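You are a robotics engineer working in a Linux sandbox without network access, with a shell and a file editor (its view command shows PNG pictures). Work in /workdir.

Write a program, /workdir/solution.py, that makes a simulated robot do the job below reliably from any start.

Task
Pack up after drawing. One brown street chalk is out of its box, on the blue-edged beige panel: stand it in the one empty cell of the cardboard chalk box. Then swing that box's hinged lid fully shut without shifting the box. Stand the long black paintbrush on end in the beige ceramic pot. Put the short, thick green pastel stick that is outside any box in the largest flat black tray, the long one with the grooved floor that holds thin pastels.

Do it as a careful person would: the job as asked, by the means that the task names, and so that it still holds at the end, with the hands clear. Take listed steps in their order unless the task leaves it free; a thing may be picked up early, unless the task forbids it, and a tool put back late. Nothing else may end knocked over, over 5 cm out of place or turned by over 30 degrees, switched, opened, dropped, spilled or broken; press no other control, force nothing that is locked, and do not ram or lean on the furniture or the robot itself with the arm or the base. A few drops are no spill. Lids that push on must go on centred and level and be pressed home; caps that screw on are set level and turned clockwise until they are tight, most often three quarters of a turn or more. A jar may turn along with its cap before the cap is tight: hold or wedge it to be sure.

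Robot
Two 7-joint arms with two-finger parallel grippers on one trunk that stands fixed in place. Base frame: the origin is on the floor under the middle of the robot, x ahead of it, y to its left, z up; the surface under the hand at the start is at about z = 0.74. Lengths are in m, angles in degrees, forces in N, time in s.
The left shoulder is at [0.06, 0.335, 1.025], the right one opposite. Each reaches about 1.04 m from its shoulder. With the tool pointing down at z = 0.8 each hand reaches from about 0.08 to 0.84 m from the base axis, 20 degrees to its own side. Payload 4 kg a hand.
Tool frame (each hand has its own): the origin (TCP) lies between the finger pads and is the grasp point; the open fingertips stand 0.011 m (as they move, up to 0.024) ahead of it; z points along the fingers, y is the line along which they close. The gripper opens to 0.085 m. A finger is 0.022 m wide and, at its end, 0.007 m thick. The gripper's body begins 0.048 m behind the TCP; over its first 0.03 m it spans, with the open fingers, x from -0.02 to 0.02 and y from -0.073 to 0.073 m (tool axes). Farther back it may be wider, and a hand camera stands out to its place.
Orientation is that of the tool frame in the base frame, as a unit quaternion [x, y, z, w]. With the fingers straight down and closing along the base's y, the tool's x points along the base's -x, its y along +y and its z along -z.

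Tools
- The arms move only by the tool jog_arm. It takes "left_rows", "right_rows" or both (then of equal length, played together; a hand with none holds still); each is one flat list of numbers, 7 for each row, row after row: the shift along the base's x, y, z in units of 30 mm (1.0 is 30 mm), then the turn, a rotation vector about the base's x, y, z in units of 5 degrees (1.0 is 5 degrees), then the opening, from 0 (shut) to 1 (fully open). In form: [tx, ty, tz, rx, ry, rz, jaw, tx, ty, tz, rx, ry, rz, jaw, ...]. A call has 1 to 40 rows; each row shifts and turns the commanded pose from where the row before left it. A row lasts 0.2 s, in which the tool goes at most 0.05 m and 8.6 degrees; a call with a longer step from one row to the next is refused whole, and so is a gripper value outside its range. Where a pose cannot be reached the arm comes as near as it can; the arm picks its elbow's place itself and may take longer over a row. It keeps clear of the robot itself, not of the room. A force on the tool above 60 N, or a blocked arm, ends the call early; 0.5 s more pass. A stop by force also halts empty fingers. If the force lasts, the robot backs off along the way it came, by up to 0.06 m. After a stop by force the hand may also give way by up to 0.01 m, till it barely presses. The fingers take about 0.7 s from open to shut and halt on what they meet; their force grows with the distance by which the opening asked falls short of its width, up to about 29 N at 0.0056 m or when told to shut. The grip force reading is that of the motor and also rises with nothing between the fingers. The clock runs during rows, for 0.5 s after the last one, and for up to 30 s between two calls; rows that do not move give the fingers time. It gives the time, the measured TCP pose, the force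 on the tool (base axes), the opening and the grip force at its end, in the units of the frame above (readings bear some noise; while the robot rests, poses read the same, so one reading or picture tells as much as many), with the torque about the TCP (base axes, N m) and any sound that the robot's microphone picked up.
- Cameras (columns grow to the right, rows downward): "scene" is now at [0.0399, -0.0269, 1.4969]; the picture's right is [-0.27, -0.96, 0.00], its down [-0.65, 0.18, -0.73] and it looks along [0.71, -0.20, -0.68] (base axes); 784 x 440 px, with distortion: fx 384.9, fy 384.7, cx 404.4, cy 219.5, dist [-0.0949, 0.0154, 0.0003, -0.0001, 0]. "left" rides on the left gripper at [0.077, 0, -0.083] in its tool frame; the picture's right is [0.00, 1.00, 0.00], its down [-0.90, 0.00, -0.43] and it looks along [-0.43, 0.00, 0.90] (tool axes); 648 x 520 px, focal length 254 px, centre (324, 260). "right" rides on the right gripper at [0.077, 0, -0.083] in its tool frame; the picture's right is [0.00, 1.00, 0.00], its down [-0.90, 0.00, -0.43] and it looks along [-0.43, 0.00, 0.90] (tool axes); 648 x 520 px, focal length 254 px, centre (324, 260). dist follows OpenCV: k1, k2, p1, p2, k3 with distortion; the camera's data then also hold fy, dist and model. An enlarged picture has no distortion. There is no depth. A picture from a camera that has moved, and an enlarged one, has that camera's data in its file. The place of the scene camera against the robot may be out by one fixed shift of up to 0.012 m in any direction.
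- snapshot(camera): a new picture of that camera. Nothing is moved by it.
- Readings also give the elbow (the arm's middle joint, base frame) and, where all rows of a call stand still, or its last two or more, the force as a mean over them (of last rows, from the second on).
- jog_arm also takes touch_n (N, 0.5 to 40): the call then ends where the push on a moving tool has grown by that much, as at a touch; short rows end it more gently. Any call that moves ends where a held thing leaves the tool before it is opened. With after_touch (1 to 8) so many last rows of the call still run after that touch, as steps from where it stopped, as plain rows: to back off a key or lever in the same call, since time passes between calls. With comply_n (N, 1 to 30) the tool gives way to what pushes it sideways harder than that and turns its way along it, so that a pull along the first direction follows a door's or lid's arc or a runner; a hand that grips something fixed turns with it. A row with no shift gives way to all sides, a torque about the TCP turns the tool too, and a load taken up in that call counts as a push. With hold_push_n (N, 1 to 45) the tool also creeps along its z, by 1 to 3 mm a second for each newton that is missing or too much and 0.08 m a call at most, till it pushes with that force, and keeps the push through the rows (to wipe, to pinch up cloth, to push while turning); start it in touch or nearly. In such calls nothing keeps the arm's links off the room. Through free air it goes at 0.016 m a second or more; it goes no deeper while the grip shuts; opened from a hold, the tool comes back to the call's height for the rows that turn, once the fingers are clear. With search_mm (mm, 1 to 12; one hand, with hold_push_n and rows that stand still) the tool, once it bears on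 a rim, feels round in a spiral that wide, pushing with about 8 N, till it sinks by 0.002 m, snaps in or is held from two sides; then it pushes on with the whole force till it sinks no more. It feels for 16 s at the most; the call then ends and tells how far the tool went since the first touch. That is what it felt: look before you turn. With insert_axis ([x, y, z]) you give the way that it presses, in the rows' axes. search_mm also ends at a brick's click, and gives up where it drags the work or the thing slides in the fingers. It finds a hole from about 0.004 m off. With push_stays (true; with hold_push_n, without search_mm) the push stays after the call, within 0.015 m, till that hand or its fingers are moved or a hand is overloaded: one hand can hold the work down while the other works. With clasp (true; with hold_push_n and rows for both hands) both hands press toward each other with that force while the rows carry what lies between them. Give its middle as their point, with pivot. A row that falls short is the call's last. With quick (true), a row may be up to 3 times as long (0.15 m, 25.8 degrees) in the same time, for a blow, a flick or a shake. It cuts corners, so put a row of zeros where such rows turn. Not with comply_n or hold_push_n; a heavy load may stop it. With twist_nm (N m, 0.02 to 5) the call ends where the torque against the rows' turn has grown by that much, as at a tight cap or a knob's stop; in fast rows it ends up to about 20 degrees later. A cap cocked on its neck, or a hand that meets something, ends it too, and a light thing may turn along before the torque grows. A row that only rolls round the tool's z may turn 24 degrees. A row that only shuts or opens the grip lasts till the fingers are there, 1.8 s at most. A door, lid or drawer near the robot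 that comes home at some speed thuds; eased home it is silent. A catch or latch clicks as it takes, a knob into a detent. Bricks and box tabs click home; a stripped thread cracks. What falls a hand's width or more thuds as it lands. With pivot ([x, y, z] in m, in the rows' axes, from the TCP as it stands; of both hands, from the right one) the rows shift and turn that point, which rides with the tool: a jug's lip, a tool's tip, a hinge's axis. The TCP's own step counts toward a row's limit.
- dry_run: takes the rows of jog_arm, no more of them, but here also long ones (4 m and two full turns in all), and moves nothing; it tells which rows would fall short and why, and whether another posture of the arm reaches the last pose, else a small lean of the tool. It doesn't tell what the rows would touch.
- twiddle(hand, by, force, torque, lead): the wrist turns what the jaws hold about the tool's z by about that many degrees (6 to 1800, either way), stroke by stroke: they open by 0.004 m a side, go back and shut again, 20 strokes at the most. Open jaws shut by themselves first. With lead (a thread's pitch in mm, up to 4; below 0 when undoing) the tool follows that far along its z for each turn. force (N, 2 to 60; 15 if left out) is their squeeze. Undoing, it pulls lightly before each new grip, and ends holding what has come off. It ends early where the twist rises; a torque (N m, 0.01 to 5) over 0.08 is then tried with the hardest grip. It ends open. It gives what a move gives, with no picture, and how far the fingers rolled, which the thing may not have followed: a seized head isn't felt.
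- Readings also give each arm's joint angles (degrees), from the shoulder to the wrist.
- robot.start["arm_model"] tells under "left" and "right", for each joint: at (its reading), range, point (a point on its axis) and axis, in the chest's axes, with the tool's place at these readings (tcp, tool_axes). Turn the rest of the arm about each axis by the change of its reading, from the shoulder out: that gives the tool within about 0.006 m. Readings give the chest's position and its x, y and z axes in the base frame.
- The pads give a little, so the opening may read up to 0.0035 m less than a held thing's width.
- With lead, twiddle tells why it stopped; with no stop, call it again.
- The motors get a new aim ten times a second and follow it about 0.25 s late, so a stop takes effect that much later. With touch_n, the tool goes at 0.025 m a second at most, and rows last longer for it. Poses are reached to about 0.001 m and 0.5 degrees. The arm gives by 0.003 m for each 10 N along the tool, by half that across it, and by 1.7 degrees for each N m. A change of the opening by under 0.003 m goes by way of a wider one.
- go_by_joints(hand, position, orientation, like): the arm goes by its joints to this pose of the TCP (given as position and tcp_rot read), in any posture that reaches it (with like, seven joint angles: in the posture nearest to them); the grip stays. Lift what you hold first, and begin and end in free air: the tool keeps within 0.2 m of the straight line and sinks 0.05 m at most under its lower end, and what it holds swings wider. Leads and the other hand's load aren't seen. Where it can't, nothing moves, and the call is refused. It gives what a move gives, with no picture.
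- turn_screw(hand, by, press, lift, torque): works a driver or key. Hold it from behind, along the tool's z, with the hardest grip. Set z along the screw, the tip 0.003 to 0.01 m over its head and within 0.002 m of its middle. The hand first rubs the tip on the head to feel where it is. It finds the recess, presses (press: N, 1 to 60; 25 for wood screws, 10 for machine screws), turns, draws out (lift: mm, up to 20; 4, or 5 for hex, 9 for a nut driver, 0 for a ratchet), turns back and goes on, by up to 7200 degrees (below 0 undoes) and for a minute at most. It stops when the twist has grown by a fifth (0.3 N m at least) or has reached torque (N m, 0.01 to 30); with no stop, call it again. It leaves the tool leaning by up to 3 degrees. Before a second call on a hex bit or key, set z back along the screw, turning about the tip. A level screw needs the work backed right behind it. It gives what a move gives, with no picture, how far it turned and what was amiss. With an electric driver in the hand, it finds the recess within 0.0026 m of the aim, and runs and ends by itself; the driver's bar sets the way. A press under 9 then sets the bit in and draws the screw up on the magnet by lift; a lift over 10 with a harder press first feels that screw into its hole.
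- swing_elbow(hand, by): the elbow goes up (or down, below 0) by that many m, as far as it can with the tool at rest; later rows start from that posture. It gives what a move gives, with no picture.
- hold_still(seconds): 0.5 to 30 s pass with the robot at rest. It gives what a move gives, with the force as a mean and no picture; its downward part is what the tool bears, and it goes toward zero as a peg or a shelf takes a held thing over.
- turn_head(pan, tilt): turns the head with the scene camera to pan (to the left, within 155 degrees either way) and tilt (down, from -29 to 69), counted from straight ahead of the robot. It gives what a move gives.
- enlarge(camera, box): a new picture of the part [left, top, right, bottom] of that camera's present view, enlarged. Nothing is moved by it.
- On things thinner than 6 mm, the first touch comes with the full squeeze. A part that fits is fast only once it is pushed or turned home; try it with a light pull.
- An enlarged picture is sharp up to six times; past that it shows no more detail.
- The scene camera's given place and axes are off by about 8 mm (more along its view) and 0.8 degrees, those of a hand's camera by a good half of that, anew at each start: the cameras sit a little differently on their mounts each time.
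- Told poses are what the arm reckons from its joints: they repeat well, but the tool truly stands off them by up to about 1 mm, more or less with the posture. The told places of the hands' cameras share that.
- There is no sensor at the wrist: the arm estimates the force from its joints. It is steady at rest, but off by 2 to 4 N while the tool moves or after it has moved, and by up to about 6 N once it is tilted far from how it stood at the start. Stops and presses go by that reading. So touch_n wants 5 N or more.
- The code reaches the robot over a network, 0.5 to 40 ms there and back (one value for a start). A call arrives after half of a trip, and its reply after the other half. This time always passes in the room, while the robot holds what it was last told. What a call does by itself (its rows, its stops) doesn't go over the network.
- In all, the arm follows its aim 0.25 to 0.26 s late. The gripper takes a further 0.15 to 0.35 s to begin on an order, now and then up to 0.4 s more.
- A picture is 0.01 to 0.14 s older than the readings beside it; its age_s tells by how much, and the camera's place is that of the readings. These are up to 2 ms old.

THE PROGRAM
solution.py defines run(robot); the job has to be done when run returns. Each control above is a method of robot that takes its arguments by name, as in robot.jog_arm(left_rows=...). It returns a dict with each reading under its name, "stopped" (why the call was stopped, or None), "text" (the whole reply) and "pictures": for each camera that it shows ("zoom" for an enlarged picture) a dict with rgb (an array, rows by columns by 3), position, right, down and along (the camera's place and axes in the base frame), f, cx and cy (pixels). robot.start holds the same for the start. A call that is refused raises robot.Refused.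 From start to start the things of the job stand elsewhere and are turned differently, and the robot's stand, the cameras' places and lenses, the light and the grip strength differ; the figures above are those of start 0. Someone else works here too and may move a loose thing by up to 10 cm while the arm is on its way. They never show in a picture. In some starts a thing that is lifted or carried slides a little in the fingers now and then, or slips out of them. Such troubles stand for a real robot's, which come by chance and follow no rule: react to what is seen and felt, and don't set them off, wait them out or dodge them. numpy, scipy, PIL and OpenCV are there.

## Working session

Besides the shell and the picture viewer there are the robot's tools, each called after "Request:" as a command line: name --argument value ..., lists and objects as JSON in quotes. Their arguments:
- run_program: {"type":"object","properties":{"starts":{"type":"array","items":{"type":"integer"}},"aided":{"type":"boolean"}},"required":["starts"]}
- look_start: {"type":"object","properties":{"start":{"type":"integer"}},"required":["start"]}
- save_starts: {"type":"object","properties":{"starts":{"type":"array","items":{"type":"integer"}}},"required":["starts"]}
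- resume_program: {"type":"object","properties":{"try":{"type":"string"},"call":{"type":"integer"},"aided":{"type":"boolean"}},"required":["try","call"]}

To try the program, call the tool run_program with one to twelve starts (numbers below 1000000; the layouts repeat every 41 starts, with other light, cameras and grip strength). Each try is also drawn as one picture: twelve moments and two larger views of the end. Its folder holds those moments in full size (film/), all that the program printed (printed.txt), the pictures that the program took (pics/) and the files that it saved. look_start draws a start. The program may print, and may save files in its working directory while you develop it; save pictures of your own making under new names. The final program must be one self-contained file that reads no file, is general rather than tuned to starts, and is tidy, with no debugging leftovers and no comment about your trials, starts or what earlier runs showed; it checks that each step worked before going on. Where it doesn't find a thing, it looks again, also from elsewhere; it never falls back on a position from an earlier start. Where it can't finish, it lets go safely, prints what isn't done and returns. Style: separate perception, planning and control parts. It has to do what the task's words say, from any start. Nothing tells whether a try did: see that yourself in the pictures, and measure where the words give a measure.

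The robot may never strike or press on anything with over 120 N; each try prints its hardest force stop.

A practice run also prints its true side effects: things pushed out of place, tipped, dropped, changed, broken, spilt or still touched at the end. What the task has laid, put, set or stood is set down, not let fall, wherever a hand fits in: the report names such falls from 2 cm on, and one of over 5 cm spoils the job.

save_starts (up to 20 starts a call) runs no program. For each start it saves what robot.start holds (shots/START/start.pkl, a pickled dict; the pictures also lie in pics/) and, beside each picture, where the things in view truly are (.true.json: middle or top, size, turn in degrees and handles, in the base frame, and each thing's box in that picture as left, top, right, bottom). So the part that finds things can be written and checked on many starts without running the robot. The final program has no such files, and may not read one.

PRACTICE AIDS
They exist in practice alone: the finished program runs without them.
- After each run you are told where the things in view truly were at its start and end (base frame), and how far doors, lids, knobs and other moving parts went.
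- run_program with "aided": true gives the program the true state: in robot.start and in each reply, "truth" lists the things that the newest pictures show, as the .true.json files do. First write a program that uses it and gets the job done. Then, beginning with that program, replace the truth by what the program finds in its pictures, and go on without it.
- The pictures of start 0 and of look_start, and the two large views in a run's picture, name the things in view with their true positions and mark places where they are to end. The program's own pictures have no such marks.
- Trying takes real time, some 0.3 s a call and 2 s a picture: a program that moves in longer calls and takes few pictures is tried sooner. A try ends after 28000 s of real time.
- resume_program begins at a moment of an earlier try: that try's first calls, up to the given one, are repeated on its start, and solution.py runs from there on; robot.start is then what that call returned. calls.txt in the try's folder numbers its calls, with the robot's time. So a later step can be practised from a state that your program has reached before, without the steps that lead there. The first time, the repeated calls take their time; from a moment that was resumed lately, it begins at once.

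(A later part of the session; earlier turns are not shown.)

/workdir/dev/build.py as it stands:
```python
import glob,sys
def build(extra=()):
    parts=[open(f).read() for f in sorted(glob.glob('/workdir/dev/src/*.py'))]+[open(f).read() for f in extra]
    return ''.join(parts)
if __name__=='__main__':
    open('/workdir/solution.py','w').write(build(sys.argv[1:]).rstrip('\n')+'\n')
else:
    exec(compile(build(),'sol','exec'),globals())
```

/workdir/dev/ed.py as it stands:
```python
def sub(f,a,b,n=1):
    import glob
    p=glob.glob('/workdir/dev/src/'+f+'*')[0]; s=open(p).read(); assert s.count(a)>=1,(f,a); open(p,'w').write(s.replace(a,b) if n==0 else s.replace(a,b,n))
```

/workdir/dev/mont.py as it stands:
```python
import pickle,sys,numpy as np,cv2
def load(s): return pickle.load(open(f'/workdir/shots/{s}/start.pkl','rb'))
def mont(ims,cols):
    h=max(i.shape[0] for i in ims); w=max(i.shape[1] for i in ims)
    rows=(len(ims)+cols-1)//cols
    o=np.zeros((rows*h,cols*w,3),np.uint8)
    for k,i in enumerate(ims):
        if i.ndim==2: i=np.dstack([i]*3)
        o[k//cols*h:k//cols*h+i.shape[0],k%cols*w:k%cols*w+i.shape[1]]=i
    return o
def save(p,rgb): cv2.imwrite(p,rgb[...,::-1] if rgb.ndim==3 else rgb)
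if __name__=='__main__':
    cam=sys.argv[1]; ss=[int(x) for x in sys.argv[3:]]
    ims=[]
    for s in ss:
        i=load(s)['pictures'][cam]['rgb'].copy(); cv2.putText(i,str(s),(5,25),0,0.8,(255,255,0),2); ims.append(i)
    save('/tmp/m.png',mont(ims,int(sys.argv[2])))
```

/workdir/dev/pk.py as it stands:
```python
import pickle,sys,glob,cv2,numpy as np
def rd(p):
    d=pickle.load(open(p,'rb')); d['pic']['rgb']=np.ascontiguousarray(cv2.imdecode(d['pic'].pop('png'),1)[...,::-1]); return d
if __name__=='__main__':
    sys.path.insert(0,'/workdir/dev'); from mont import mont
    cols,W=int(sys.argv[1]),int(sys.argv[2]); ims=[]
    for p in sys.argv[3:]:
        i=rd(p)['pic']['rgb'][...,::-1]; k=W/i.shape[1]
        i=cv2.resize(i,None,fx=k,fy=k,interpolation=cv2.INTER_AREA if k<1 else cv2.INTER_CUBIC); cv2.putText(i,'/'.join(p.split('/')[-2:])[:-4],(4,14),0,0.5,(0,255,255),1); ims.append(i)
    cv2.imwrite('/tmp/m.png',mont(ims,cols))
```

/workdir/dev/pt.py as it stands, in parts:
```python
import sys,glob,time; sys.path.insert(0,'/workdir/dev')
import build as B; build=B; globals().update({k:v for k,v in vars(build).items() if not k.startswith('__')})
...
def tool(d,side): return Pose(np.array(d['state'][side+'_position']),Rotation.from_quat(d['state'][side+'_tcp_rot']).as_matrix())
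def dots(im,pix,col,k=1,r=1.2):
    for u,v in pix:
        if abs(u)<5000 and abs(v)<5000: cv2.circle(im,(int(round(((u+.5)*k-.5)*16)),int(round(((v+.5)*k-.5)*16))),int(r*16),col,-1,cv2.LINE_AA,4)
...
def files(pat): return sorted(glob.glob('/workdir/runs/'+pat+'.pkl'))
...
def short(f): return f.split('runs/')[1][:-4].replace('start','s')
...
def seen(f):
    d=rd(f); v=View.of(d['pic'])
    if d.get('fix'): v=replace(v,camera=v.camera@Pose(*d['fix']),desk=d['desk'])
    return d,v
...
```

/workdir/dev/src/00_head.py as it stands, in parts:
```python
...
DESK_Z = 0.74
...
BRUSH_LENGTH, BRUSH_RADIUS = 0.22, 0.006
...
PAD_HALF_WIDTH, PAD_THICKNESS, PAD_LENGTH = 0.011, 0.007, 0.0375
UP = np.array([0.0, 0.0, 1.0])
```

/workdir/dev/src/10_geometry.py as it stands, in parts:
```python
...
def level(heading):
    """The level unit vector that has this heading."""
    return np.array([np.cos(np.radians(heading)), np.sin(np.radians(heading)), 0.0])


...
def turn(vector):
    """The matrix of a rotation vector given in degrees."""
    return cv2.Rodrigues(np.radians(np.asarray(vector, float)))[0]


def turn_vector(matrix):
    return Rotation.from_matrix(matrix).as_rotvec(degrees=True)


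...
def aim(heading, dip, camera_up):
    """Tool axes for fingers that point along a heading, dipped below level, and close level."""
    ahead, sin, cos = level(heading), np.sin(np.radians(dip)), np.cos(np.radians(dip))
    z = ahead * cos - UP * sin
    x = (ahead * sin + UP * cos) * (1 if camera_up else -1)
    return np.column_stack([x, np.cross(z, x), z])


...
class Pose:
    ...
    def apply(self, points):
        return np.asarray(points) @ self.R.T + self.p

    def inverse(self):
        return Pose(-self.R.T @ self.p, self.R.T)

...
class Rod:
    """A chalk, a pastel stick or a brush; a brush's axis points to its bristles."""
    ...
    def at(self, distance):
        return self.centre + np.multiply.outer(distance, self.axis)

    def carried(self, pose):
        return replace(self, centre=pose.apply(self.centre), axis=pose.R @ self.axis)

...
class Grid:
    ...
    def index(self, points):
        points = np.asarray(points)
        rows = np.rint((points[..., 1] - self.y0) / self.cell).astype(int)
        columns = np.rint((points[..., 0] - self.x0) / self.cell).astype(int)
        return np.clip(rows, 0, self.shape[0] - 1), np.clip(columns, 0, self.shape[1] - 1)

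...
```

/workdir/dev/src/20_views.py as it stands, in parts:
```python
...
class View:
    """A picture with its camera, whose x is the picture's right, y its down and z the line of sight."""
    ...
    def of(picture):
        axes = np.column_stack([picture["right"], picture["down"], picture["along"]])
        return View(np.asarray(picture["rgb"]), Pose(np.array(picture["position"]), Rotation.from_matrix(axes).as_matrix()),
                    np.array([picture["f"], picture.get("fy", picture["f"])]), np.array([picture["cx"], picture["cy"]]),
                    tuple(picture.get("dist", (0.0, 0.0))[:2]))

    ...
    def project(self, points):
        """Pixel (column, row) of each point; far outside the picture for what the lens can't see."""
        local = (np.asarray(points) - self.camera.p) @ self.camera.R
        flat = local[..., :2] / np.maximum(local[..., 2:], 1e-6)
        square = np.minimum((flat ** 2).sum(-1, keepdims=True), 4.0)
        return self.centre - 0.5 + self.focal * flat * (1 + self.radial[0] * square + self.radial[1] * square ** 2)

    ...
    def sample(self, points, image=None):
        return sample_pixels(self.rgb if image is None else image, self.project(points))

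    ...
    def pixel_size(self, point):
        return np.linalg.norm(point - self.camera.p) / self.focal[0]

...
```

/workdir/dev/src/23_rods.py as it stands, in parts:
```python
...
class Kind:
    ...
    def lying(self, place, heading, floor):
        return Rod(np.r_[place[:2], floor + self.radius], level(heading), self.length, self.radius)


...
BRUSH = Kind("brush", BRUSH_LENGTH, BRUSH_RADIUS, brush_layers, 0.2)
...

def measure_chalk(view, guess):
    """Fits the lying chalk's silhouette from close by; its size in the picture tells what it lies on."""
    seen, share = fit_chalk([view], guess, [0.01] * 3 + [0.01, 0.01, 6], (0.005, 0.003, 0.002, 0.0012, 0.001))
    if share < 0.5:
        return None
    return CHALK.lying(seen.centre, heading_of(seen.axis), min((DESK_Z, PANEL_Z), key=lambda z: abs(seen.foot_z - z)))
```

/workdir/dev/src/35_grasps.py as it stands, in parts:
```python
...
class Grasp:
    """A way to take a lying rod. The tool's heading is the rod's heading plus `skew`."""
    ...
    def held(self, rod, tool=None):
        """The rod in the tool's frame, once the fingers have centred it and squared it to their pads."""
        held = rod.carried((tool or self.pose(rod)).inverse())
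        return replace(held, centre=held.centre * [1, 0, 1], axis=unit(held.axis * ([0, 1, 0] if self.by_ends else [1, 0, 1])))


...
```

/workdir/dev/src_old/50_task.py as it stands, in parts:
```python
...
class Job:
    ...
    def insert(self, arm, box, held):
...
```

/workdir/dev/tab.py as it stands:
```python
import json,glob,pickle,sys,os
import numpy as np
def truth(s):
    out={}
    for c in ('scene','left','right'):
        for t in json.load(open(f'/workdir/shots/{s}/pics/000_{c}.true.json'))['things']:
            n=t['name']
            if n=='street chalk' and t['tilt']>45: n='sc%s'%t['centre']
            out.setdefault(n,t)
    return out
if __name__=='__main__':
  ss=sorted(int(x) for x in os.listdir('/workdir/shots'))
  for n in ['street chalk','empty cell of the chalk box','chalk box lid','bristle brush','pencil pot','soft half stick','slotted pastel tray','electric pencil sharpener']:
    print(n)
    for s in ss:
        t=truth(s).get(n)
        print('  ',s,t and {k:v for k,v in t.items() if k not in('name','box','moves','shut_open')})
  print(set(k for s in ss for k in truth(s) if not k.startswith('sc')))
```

Request:
resume_program --try "018_start8" --call 104 --aided true

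```text
start 8: the program ran to its end; ended at 234 s after 9 calls; force stops 0; side effects: brush is still touched; picture: runs/020_start8/film.png
truly, at the start (base frame, m): street chalk middle [0.969, 0.212, 0.761], turned -135.0 degrees; empty cell of the chalk box top [0.641, 0.178, 0.743], turned -135.0 degrees; chalk box lid middle [0.7, 0.078, 0.875], turned to 101.0 degrees (shut 0.0, open 112.0); bristle brush middle [0.679, -0.099, 0.746], turned -132.0 degrees; pencil pot middle [0.96, -0.222, 0.788], turned 17.0 degrees; soft half stick middle [0.532, 0.026, 0.747], turned -136.0 degrees; slotted pastel tray top [0.938, -0.541, 0.752], turned -135.0 degrees; electric pencil sharpener middle [0.601, -0.297, 0.801], turned -135.0 degrees; street chalk middle [0.579, 0.116, 0.778], turned -149.0 degrees; shavings tray middle [0.592, -0.288, 0.765], turned -135.0 degrees; street chalk middle [0.6, 0.137, 0.778], turned -149.0 degrees; street chalk middle [0.599, 0.096, 0.778], turned -149.0 degrees; street chalk middle [0.621, 0.157, 0.778], turned -149.0 degrees; street chalk middle [0.62, 0.117, 0.778], turned -149.0 degrees; street chalk middle [0.619, 0.076, 0.778], turned -149.0 degrees; street chalk middle [0.641, 0.137, 0.778], turned -149.0 degrees
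truly, at the end (base frame, m): street chalk middle [0.642, 0.178, 0.778], turned -85.0 degrees; empty cell of the chalk box top [0.641, 0.178, 0.743], turned -135.0 degrees; chalk box lid middle [0.649, 0.129, 0.816], turned to -0.0 degrees (shut 0.0, open 112.0); bristle brush middle [0.889, -0.232, 0.965], turned 7.0 degrees; pencil pot middle [0.96, -0.222, 0.788], turned 17.0 degrees; soft half stick middle [0.532, 0.026, 0.747], turned -136.0 degrees; slotted pastel tray top [0.938, -0.541, 0.752], turned -135.0 degrees; water bowl middle [0.799, -0.155, 0.771], turned -135.0 degrees; hard pastel middle [0.883, -0.372, 0.751], turned -45.0 degrees; hard pastel middle [0.875, -0.379, 0.751], turned -45.0 degrees; hard pastel middle [0.866, -0.387, 0.751], turned -45.0 degrees; hard pastel middle [0.874, -0.408, 0.757], turned 132.0 degrees; hard pastel middle [0.864, -0.414, 0.756], turned 133.0 degrees; soft half stick middle [0.686, -0.233, 0.747], turned -135.0 degrees; eraser middle [0.873, -0.046, 0.746], turned -65.0 degrees; square pastel middle [1.022, -0.392, 0.757], turned -45.0 degrees
truly, parts that move: chalk box lid turns from 0 (shut) to 112 (open) degrees: 101 at the start, -0 to 101 on the way, -0 at the end; fixative spray trigger turns from 0 (shut) to 20 (open) degrees: -0 at the start, -0 to -0 on the way, -0 at the end
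```

```bash
cd /workdir/runs; python3 ../dev/pk.py 4 380 019_start7/0[0-5]*.pkl 020_start8/0[0-5]*.pkl
```

```text
(no output)
```

View /tmp/m.png

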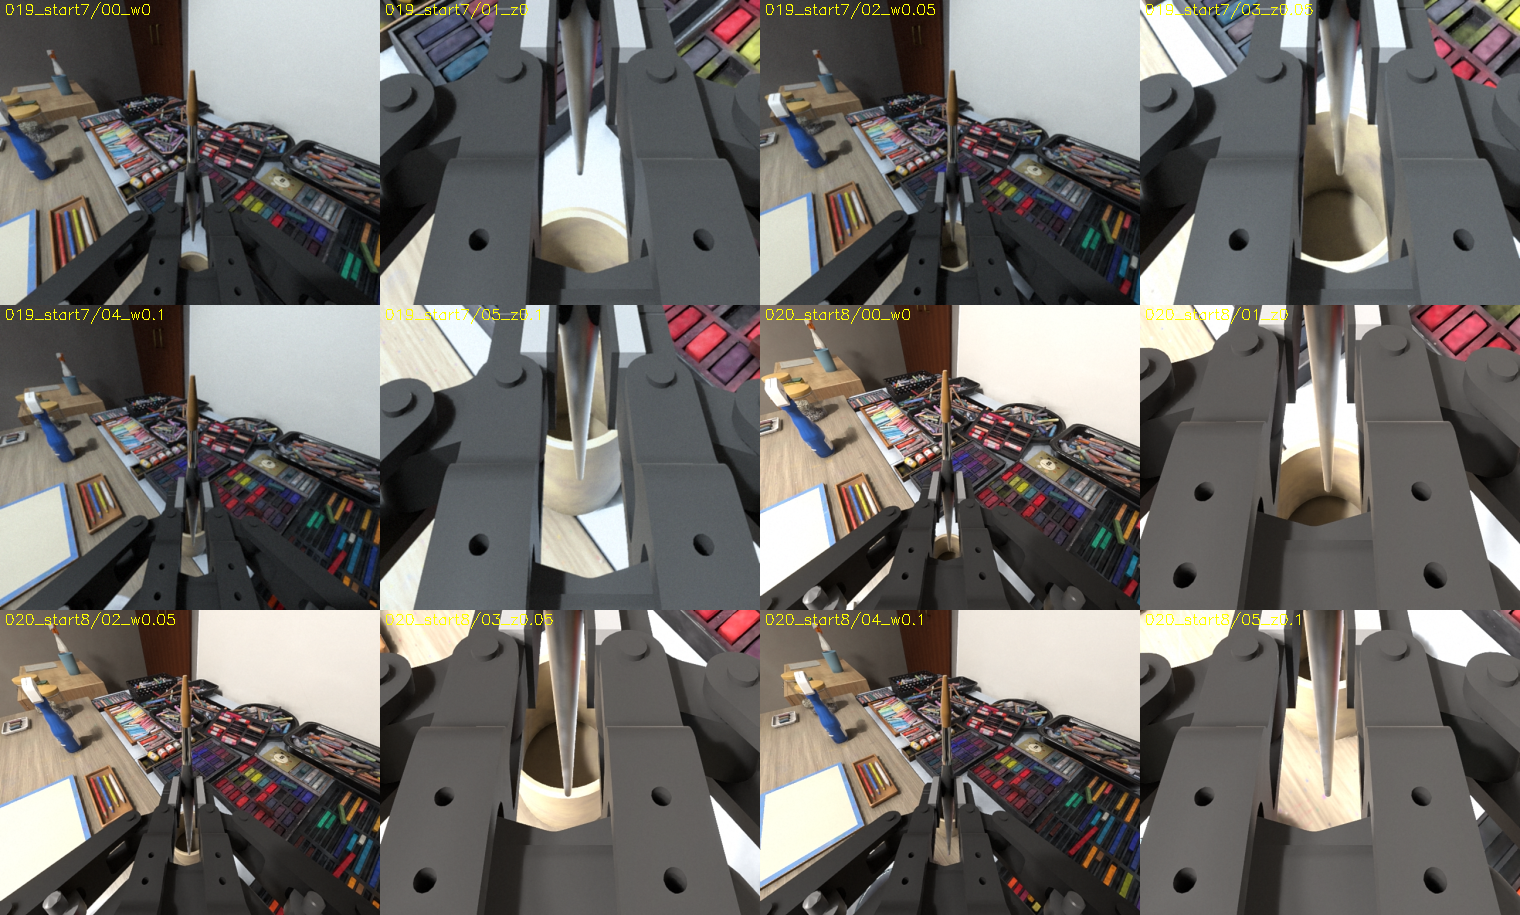

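```bash
cd /workdir/dev; cat > /tmp/t1.py <<'E'
import sys; sys.path.insert(0,'/workdir/dev')
from pt import *
ims=[]
for run,src in(('019_start7','018_start7'),('020_start8','018_start8')):
    d0=rd(files(src+'/*straddle_right')[0])
    for f in files(run+'/0[135]_z*'):
        d=rd(f); v=View.of(d['pic']); v=replace(v,camera=v.camera@Pose(*d0['fix']),desk=d0['desk'])
        t=d['T']['bristle brush']; T=tool(d,'right')
        ax=level(t['yaw'])*np.cos(np.radians(t['tilt']))+UP*np.sin(np.radians(t['tilt']))
        print(t, v.focal)
        for sg in(1,-1):
            ax=sg*level(t['yaw'])*abs(np.cos(np.radians(t['tilt'])))+UP*np.sin(np.radians(t['tilt']))
            print((T.R.T@ax).round(3),end=' ')
        ax=level(t['yaw'])*abs(np.cos(np.radians(t['tilt'])))+UP*np.sin(np.radians(t['tilt']))
        r=Rod(np.array(t['centre']),ax,.22,.006); print(r.carried(T.inverse()))
        im=v.rgb.copy(); s=np.arange(-.11,.03,.01); rad=0.0015+(s+.11)*0.034
        for sg in(1,-1): dots(im,v.project(r.at(s)+sg*rad[:,None]*T.R[:,1]),(255,0,0),r=1.5)
        ims.append(im[:,170:480,::-1])
cv2.imwrite('/tmp/m.png',mont(ims,6))
E
python3 /tmp/t1.py | head -8
```

```text
{'name': 'bristle brush', 'centre': [1.02, -0.243, 0.964], 'size': [0.22, 0.012, 0.012], 'yaw': 167.0, 'tilt': 92, 'foot_top_z': [0.854, 1.074]} [823.3 823.3]
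[ 0.973 -0.013 -0.232] [ 0.986  0.009 -0.167] Rod(centre=array([-0.023 ,  0.0015,  0.025 ]), axis=array([ 0.9726, -0.0131, -0.2322]), length=0.22, radius=0.006)
{'name': 'bristle brush', 'centre': [0.97, -0.248, 0.965], 'size': [0.22, 0.012, 0.012], 'yaw': 167.0, 'tilt': 92, 'foot_top_z': [0.855, 1.075]} [823.3 823.3]
[ 0.973 -0.012 -0.229] [ 0.986  0.01  -0.165] Rod(centre=array([-0.0228,  0.002 ,  0.0244]), axis=array([ 0.9732, -0.0122, -0.2295]), length=0.22, radius=0.006)
{'name': 'bristle brush', 'centre': [0.921, -0.253, 0.963], 'size': [0.22, 0.012, 0.012], 'yaw': 166.0, 'tilt': 91, 'foot_top_z': [0.852, 1.073]} [823.3 823.3]
[ 0.975 -0.009 -0.223] [ 0.982  0.002 -0.191] Rod(centre=array([-0.0224,  0.0011,  0.0251]), axis=array([ 0.9748, -0.0093, -0.2229]), length=0.22, radius=0.006)
{'name': 'bristle brush', 'centre': [0.988, -0.219, 0.965], 'size': [0.22, 0.012, 0.012], 'yaw': 7.0, 'tilt': 78, 'foot_top_z': [0.856, 1.074]} [823.3 823.3]
[ 0.988  0.    -0.157] [ 0.838 -0.001 -0.545] Rod(centre=array([-0.0241, -0.0002,  0.025 ]), axis=array([ 0.9875,  0.0004, -0.1574]), length=0.22, radius=0.006)
```

View /tmp/m.png

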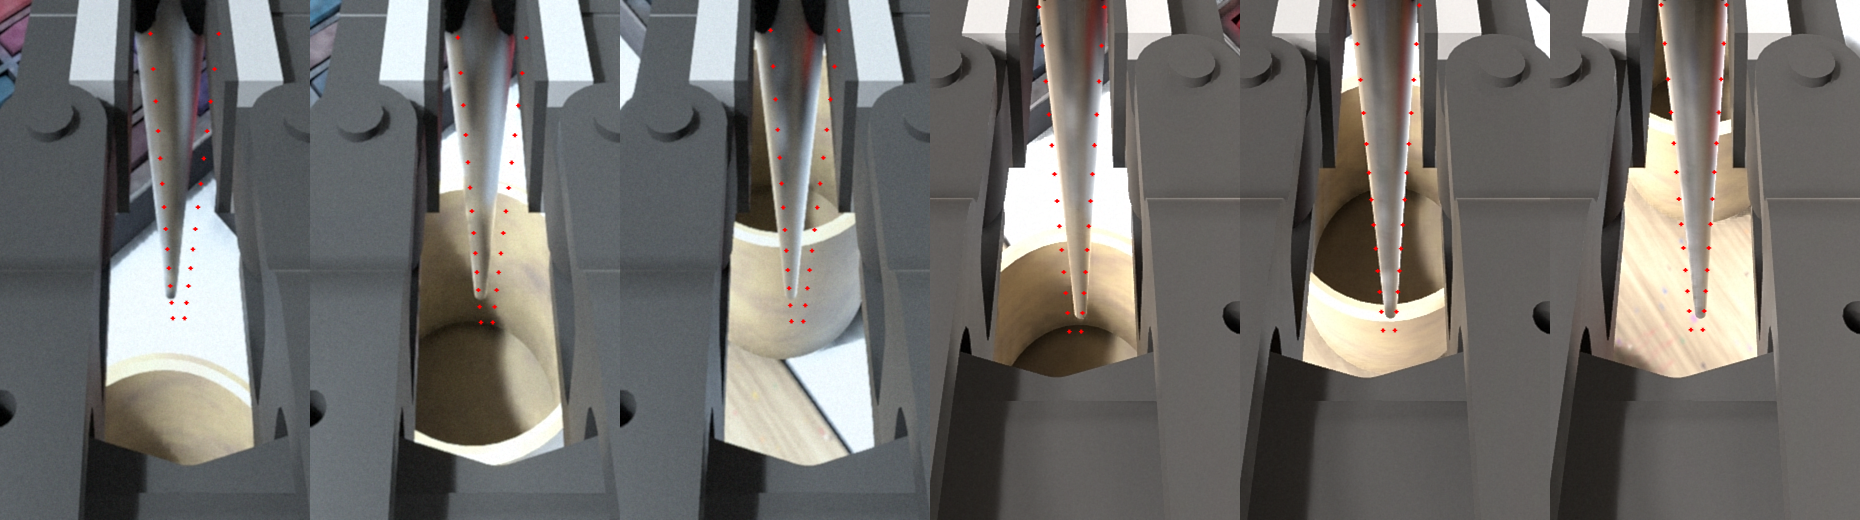

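```bash
cd /workdir/dev; cat ed.py; python3 - <<'E'
from ed import sub
sub('23','''def measure_chalk(view, guess):''','''def measure_held_brush(view, tool, held):
    """The brush in the tool's frame, turned between the pads as its tapered end shows; None if that isn't seen."""
    stations = np.arange(-0.119, -0.02, 0.002)
    radii = 0.0012 + 0.037 * np.maximum(stations - BRUSH_FOOT, 0)
    pivot = held.at(-held.centre[0] / held.axis[0])
    turns = [turn([0, pitch, yaw]) for pitch in np.arange(-30, 30, 0.4) for yaw in np.arange(-2, 2, 0.1)]
    spines = (held.at(stations) - pivot) @ np.transpose(turns, (0, 2, 1)) + pivot
    picture = cv2.GaussianBlur(np.sqrt(view.rgb + np.float32(8)), (0, 0), 0.8)

    def contrast(side):
        inside, outside = (view.sample(tool.apply(spines + np.outer(side * (radii + off), [0, 1, 0])), picture) for off in (-0.0004, 0.0004))
        return np.minimum(np.linalg.norm(outside - inside, axis=-1) / 2, 1)

    before_palm = view.project(tool.apply(spines))[..., 1] < view.project(tool.apply(PALM_EDGE))[1]
    weights = before_palm * np.where(stations < BRUSH_FOOT, -1.0, 1.0)
    score = ((contrast(1) + contrast(-1)) / 2 * weights).sum(1) / ((weights > 0).sum(1) + 3)
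    R = turns[score.argmax()]
    return held.carried(Pose(pivot - R @ pivot, R)) if score.max() > 0.4 else None


def measure_chalk(view, guess):''')
sub('00','BRUSH_LENGTH, BRUSH_RADIUS = 0.22, 0.006\n','BRUSH_LENGTH, BRUSH_RADIUS = 0.22, 0.006\nBRUSH_FOOT = -0.108     # where its handle is seen to end, from its middle\n')
sub('00','PAD_HALF_WIDTH, PAD_THICKNESS, PAD_LENGTH = 0.011, 0.007, 0.0375\n','PAD_HALF_WIDTH, PAD_THICKNESS = 0.011, 0.007\nPALM_EDGE = np.array([0.02, 0.0, -0.05])      # hides from the hand\'s camera what lies beyond it\n')
E
grep -n PAD_LENGTH src/*; cat > /tmp/t1.py <<'E'
import sys; sys.path.insert(0,'/workdir/dev')
from pt import *
ims=[]
src_=open('/workdir/dev/src/23_rods.py').read()
i=src_.index('def measure_held_brush'); j=src_.index('def measure_chalk')
exec(src_[i:j].replace("    R = turns[","    print('  score',score.max().round(2),'second',np.sort(score.reshape(-1,40).max(1)[abs(np.arange(150)-score.argmax()//40)>8])[-1].round(2),end=' ');R = turns["))
for run,src,dip in(('019_start7','018_start7',90),('020_start8','018_start8',80)):
    d0=rd(files(src+'/*straddle_right')[0])
    for f in files(run+'/0[135]_z*'):
        d=rd(f); v=View.of(d['pic']); v=replace(v,camera=v.camera@Pose(*d0['fix']),desk=d0['desk'])
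        T=tool(d,'right'); held=Grasp(180,dip,False,0.025).held(BRUSH.lying(np.array([.5,0,0]),0,DESK_Z))
        for PALM_EDGE in (np.array([0.02,0,-0.05]),np.array([0.02,0,-0.04]),np.array([0.02,0,-0.03])):
            t0=time.time(); h=measure_held_brush(v,T,held); print(h and (np.degrees(np.arcsin(-h.axis[2])).round(1),np.degrees(h.axis[1]).round(1)),round(time.time()-t0,2),end='|')
            if PALM_EDGE[2]==-0.05: r=h.carried(T); P=PALM_EDGE
        print()
        im=v.rgb.copy(); s=np.arange(-.108,.0,.01); rad=0.0012+(s+.108)*0.037
        for sg in(1,-1): dots(im,v.project(r.at(s)+sg*rad[:,None]*T.R[:,1]),(255,0,0),r=1.5)
        dots(im,v.project(T.apply(P))[None],(0,255,0),r=3)
        ims.append(im[:,170:480,::-1])
cv2.imwrite('/tmp/m.png',mont(ims,6))
E
python3 /tmp/t1.py
```

```text
def sub(f,a,b,n=1):
    import glob
    p=glob.glob('/workdir/dev/src/'+f+'*')[0]; s=open(p).read(); assert s.count(a)>=1,(f,a); open(p,'w').write(s.replace(a,b) if n==0 else s.replace(a,b,n))
  score 0.82 second 0.72 (np.float64(15.2), np.float64(-0.5)) 0.94|  score 0.83 second 0.82 (np.float64(14.0), np.float64(0.4)) 0.74|  score 0.71 second 0.69 (np.float64(24.4), np.float64(1.6)) 0.77|
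  score 0.78 second 0.65 (np.float64(15.6), np.float64(-0.6)) 0.88|  score 0.77 second 0.76 (np.float64(20.0), np.float64(-1.2)) 0.77|  score 0.8 second 0.75 (np.float64(24.0), np.float64(-1.7)) 0.47|
  score 0.81 second 0.77 (np.float64(19.2), np.float64(0.1)) 0.7|  score 0.88 second 0.83 (np.float64(17.2), np.float64(-0.1)) 0.92|  score 0.85 second 0.77 (np.float64(24.8), np.float64(0.9)) 0.79|
  score 0.91 second 0.8 (np.float64(10.4), np.float64(-0.3)) 0.66|  score 0.86 second 0.86 (np.float64(15.2), np.float64(-0.3)) 0.47|  score 0.74 second 0.68 (np.float64(25.2), np.float64(0.8)) 0.6|
  score 0.92 second 0.91 (np.float64(10.4), np.float64(-0.1)) 0.78|  score 0.88 second 0.83 (np.float64(17.6), np.float64(0.1)) 0.5|  score 0.79 second 0.7 (np.float64(28.4), np.float64(-0.2)) 0.36|
  score 0.93 second 0.79 (np.float64(12.0), np.float64(-0.4)) 0.66|  score 0.87 second 0.83 (np.float64(16.8), np.float64(-0.2)) 0.7|  score 0.73 second 0.62 (np.float64(25.6), np.float64(-0.3)) 0.59|
```

View /tmp/m.png

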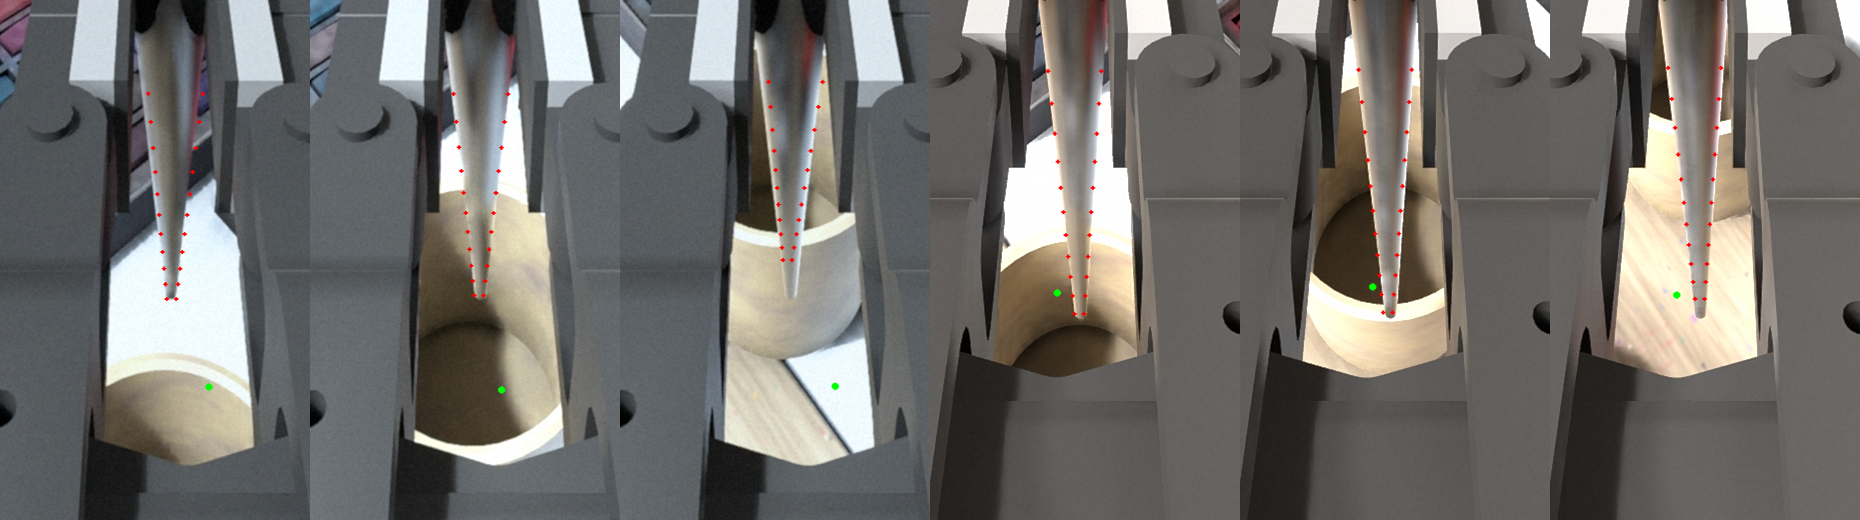

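```bash
cd /workdir/dev; python3 - <<'E'
from ed import sub
s=open('src/23_rods.py').read(); i=s.index('def measure_held_brush'); j=s.index('def measure_chalk')
new='''def measure_held_brush(view, tool, held):
    """The brush in the tool's frame, turned between the pads as its tapered end shows; None if that isn't seen."""
    beyond = np.arange(-0.015, 0.07, 0.002)
    radii = 0.0011 + 0.037 * np.maximum(beyond, 0)
    pivot = held.at(-held.centre[0] / held.axis[0])
    turns = [turn([0, pitch, yaw]) for pitch in np.arange(-30, 30, 0.4) for yaw in np.arange(-2, 2, 0.1)]
    spines = (held.at(BRUSH_FOOT + beyond) - pivot) @ np.transpose(turns, (0, 2, 1)) + pivot
    picture = cv2.GaussianBlur(np.sqrt(view.rgb + np.float32(8)), (0, 0), 0.0003 / view.pixel_size(tool.apply(spines[0, 0])))
    across, down = ((np.gradient(picture, axis=axis) ** 2).mean(2) for axis in (1, 0))
    upright = across / (across + 2 * down + EPS ** 2)
    edges = sum(view.sample(tool.apply(spines + np.outer(side * radii, [0, 1, 0])), upright) for side in (1, -1)) / 2
    edges[view.project(tool.apply(spines))[..., 1] > view.project(tool.apply(PALM_EDGE))[1]] = 0.3
    ending = edges[:, (beyond > 0) & (beyond < 0.02)].mean(1) - edges[:, beyond < 0].mean(1)
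    best = (ending + edges[:, beyond > 0].mean(1)).argmax()
    R = turns[best]
    return held.carried(Pose(pivot - R @ pivot, R)) if ending[best] > 0.0 else None


'''
open('src/23_rods.py','w').write(s[:i]+new+s[j:])
sub('00','[0.02, 0.0, -0.05]','[0.02, 0.0, -0.057]')
E
cat > /tmp/t1.py <<'E'
import sys; sys.path.insert(0,'/workdir/dev')
from pt import *
ims=[]
src_=open('/workdir/dev/src/23_rods.py').read()
i=src_.index('def measure_held_brush'); j=src_.index('def measure_chalk')
exec(src_[i:j].replace("    R = turns[","    tot=ending + edges[:, beyond > 0].mean(1);print('  end %.2f tot %.2f second %.2f'%(ending[best],tot.max(),np.sort(tot.reshape(-1,40).max(1)[abs(np.arange(150)-best//40)>8])[-1]),end=' ');R = turns["))
for run,src,dip in(('019_start7','018_start7',90),('020_start8','018_start8',80)):
    d0=rd(files(src+'/*straddle_right')[0]); mount=tool(rd(files(src+'/*start_right')[0]),'right').inverse()@View.of(rd(files(src+'/*start_right')[0])['pic']).camera
    for f in files(run+'/0[135]_z*'):
        d=rd(f); v=View.of(d['pic']); T=v.camera@mount.inverse(); v=replace(v,camera=v.camera@Pose(*d0['fix']),desk=d0['desk'])
        held=Grasp(180,dip,False,0.025).held(BRUSH.lying(np.array([.5,0,0]),0,DESK_Z))
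        for EPS,PALM_EDGE in ((0.05,np.array([0.02,0,-0.057])),(0.1,np.array([0.02,0,-0.057])),(0.05,np.array([0.02,0,-0.04]))):
            t0=time.time(); h=measure_held_brush(v,T,held); print(h and '%.1f %.1f'%(np.degrees(np.arcsin(-h.axis[2])),np.degrees(h.axis[1])),end=' |')
            if PALM_EDGE[2]==-0.057: r=h.carried(T); P=PALM_EDGE
        print()
        im=v.rgb.copy(); s=np.arange(-.108,.0,.01); rad=0.0012+(s+.108)*0.037
        for sg in(1,-1): dots(im,v.project(r.at(s)+sg*rad[:,None]*T.R[:,1]),(255,0,0),r=1.5)
        dots(im,v.project(T.apply(P))[None],(0,255,0),r=3)
        ims.append(im[:,170:480,::-1])
cv2.imwrite('/tmp/m.png',mont(ims,6))
E
python3 /tmp/t1.py
```

```text
  end 0.86 tot 1.76 second 1.33 14.4 -1.0 |  end 0.88 tot 1.77 second 1.30 14.4 -1.1 |  end 0.60 tot 1.51 second 1.13 22.0 -0.1 |
  end 0.70 tot 1.55 second 1.26 14.8 -1.0 |  end 0.73 tot 1.51 second 1.15 14.8 -1.0 |  end 0.47 tot 1.26 second 1.20 26.4 0.4 |
  end 0.72 tot 1.63 second 1.23 14.8 -1.4 |  end 0.77 tot 1.59 second 1.16 14.4 -1.4 |  end 0.57 tot 1.49 second 1.22 22.0 -0.9 |
  end 0.78 tot 1.66 second 1.21 11.6 -0.9 |  end 0.73 tot 1.54 second 1.18 11.6 -0.9 |  end 0.60 tot 1.49 second 1.18 22.8 -1.0 |
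  end 0.73 tot 1.68 second 1.23 11.2 -0.9 |  end 0.80 tot 1.75 second 1.20 11.2 -0.9 |  end 0.59 tot 1.45 second 1.15 22.8 -1.1 |
  end 0.74 tot 1.65 second 1.23 11.2 -1.0 |  end 0.80 tot 1.68 second 1.18 11.2 -1.0 |  end 0.56 tot 1.47 second 1.23 22.8 -0.2 |
```

View /tmp/m.png

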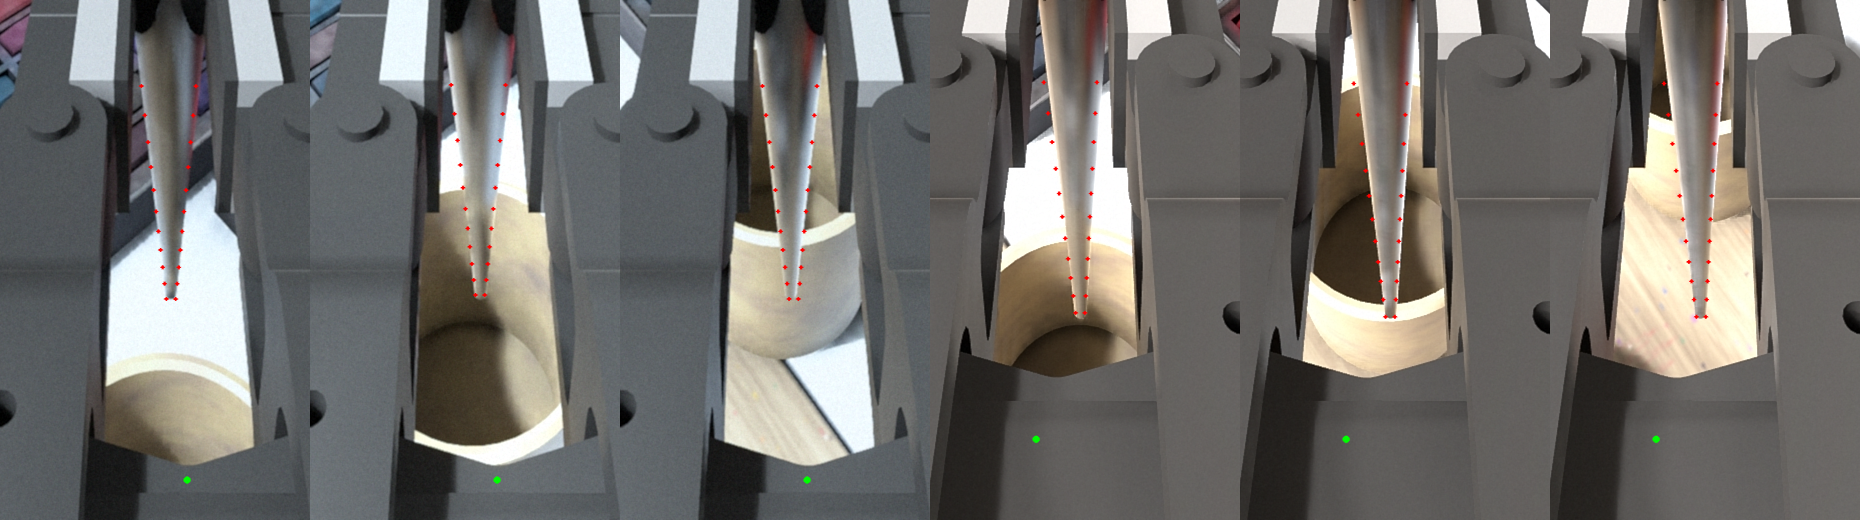

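```bash
cd /workdir/dev; cat > /tmp/t2.py <<'E'
import sys; sys.path.insert(0,'/workdir/dev')
from pt import *
for run in('018_start8','020_start8'):
  for f in files(run+'/*'):
    side='left' if '_left' in f else 'right' if ('_right' in f or '020' in f) else None
    if not side: continue
    d=rd(f); v=View.of(d['pic']); m=tool(d,side).inverse()@v.camera
    print(short(f),(m.p*1000).round(1),turn_vector(m.R@aim(0,0,True).T@np.eye(3)).round(2) if 0 else Rotation.from_matrix(m.R).as_euler('zyx',degrees=True).round(2), d.get('fix') and ((d['fix'][0]*1000).round(1),turn_vector(d['fix'][1]).round(2)))
E
python3 /tmp/t2.py
```

```text
018_s8/01_s_right [ 78.2   0.7 -82.7] [ 89.94 -25.46   0.07] None
018_s8/02_s_left [ 76.8   0.1 -83. ] [ 89.88 -25.46   0.01] None
018_s8/09_calibrate_left [ 77.    0.3 -82.7] [ 89.95 -25.65  -0.03] (array([0., 0., 0.]), array([0., 0., 0.]))
018_s8/10_inspect_box_leftZ [ 76.8   0.  -82.9] [ 89.83 -25.48   0.01] (array([-1.5,  0.2,  2.7]), array([-0.05,  0.1 ,  0.22]))
018_s8/12_look_at_rod_left [ 77.    0.1 -82.8] [ 89.89 -25.5    0.03] (array([-1.5,  0.2,  2.7]), array([-0.05,  0.1 ,  0.22]))
018_s8/13_look_at_rod_left [ 76.7   0.1 -83. ] [ 89.9  -25.44   0.05] (array([-1.5,  0.2,  2.7]), array([-0.05,  0.1 ,  0.22]))
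018_s8/14_straddle_left [ 76.8  -0.6 -82.8] [ 89.84 -25.51  -0.1 ] (array([-1.5,  0.2,  2.7]), array([-0.05,  0.1 ,  0.22]))
018_s8/15_look_at_rod_left [ 76.7   0.1 -83.2] [ 89.87 -25.41  -0.06] (array([-1.5,  0.2,  2.7]), array([-0.05,  0.1 ,  0.22]))
018_s8/16_look_at_rod_left [ 76.5   0.  -83.2] [ 89.92 -25.5   -0.  ] (array([-1.5,  0.2,  2.7]), array([-0.05,  0.1 ,  0.22]))
018_s8/17_look_at_rod_left [ 76.8  -0.3 -82.9] [ 89.9  -25.57  -0.01] (array([-1.5,  0.2,  2.7]), array([-0.05,  0.1 ,  0.22]))
018_s8/18_straddle_left [ 76.8   0.1 -83.1] [ 90.03 -25.53   0.03] (array([-1.5,  0.2,  2.7]), array([-0.05,  0.1 ,  0.22]))
018_s8/19_chalk_at_box_leftZ [ 77.1  -0.1 -83.1] [ 89.92 -25.49  -0.05] (array([-1.5,  0.2,  2.7]), array([-0.05,  0.1 ,  0.22]))
018_s8/21_chalk_at_box_leftZ [ 76.7   0.3 -83. ] [ 89.95 -25.4    0.08] (array([-1.5,  0.2,  2.7]), array([-0.05,  0.1 ,  0.22]))
018_s8/32_calibrate_right [ 76.   -0.6 -83. ] [ 89.92 -25.57  -0.01] (array([0., 0., 0.]), array([0., 0., 0.]))
018_s8/33_pot_near_rightZ [ 75.7  -0.7 -83.3] [ 89.88 -25.6   -0.07] (array([ 2.4,  0.9, -4.4]), array([-0.07,  0.05,  0.08]))
018_s8/35_look_at_rod_right [ 77.4   1.  -82.7] [ 89.87 -25.41  -0.1 ] (array([ 2.4,  0.9, -4.4]), array([-0.07,  0.05,  0.08]))
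018_s8/36_look_at_rod_right [ 77.4   1.5 -82.8] [ 89.95 -25.38   0.03] (array([ 2.4,  0.9, -4.4]), array([-0.07,  0.05,  0.08]))
018_s8/37_straddle_right [ 77.3   1.2 -82.7] [ 89.82 -25.49  -0.11] (array([ 2.4,  0.9, -4.4]), array([-0.07,  0.05,  0.08]))
018_s8/48_look_at_rod_right [ 76.1  -1.2 -82.9] [ 89.9  -25.54  -0.09] (array([ 2.4,  0.9, -4.4]), array([-0.07,  0.05,  0.08]))
018_s8/49_look_at_rod_right [ 76.1  -1.  -82.7] [ 89.94 -25.63  -0.03] (array([ 2.4,  0.9, -4.4]), array([-0.07,  0.05,  0.08]))
018_s8/50_straddle_right [ 76.4  -1.2 -82.9] [ 89.95 -25.54  -0.01] (array([ 2.4,  0.9, -4.4]), array([-0.07,  0.05,  0.08]))
020_s8/00_w0 [ 75.9  -0.5 -83.8] [ 89.92 -25.5    0.08] None
020_s8/01_z0 [ 75.9  -0.5 -83.8] [ 89.92 -25.5    0.08] None
020_s8/02_w0.05 [ 76.   -1.  -84.3] [ 89.9  -25.48  -0.05] None
020_s8/03_z0.05 [ 76.   -1.  -84.3] [ 89.89 -25.48  -0.06] None
020_s8/04_w0.1 [ 76.2  -0.5 -83.8] [ 89.93 -25.49   0.04] None
020_s8/05_z0.1 [ 76.1  -0.5 -83.8] [ 89.93 -25.49   0.04] None
```

```bash
cd /workdir/dev; cat > /tmp/t2.py <<'E'
import sys; sys.path.insert(0,'/workdir/dev')
from pt import *
for run in('018_start8','018_start7','018_start1','018_start2','018_start3','018_start15'):
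  for side in('left','right'):
    E=[]
    for f in files(run+'/*_'+side+'*'):
        d=pickle.load(open(f,'rb')) if 0 else rd(f); v=View.of(d['pic']); T=tool(d,side)
        E.append(np.r_[(v.camera.p-T.apply([0.0768,0,-0.083]))*1000])
    E=np.array(E); print(run,side,len(E),E.mean(0).round(2),E.std(0).round(2),abs(E-np.median(E,0)).max(0).round(1))
E
python3 /tmp/t2.py
```

```text
018_start8 left 12 [ 0.03  0.02 -0.06] [0.24 0.19 0.08] [0.4 0.3 0.1]
018_start8 right 9 [-1.2   0.43 -0.36] [0.15 0.18 0.11] [0.4 0.4 0.2]
018_start7 left 38 [-0.05 -0.01 -0.06] [0.2  0.14 0.18] [0.4 0.3 0.5]
018_start7 right 39 [ 1.36  0.97 -0.44] [0.2  0.18 0.35] [0.4 0.4 0.8]
018_start1 left 14 [ 0.1   0.02 -0.06] [0.15 0.22 0.32] [0.3 0.5 1.2]
018_start1 right 11 [-1.26 -0.02 -0.4 ] [0.19 0.18 0.21] [0.4 0.3 0.5]
018_start2 left 12 [-0.03 -0.01 -0.08] [0.18 0.24 0.53] [0.4 0.6 1.5]
018_start2 right 13 [-0.46 -1.41 -0.37] [0.2  0.19 0.16] [0.5 0.5 0.4]
018_start3 left 13 [0.02 0.11 0.01] [0.14 0.17 0.18] [0.3 0.4 0.3]
018_start3 right 9 [ 0.02 -1.37 -0.38] [0.15 0.2  0.14] [0.3 0.3 0.3]
018_start15 left 12 [-0.12  0.05  0.04] [0.12 0.17 0.13] [0.3 0.3 0.3]
018_start15 right 13 [ 1.27 -0.44 -0.29] [0.14 0.15 0.17] [0.4 0.3 0.3]
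```

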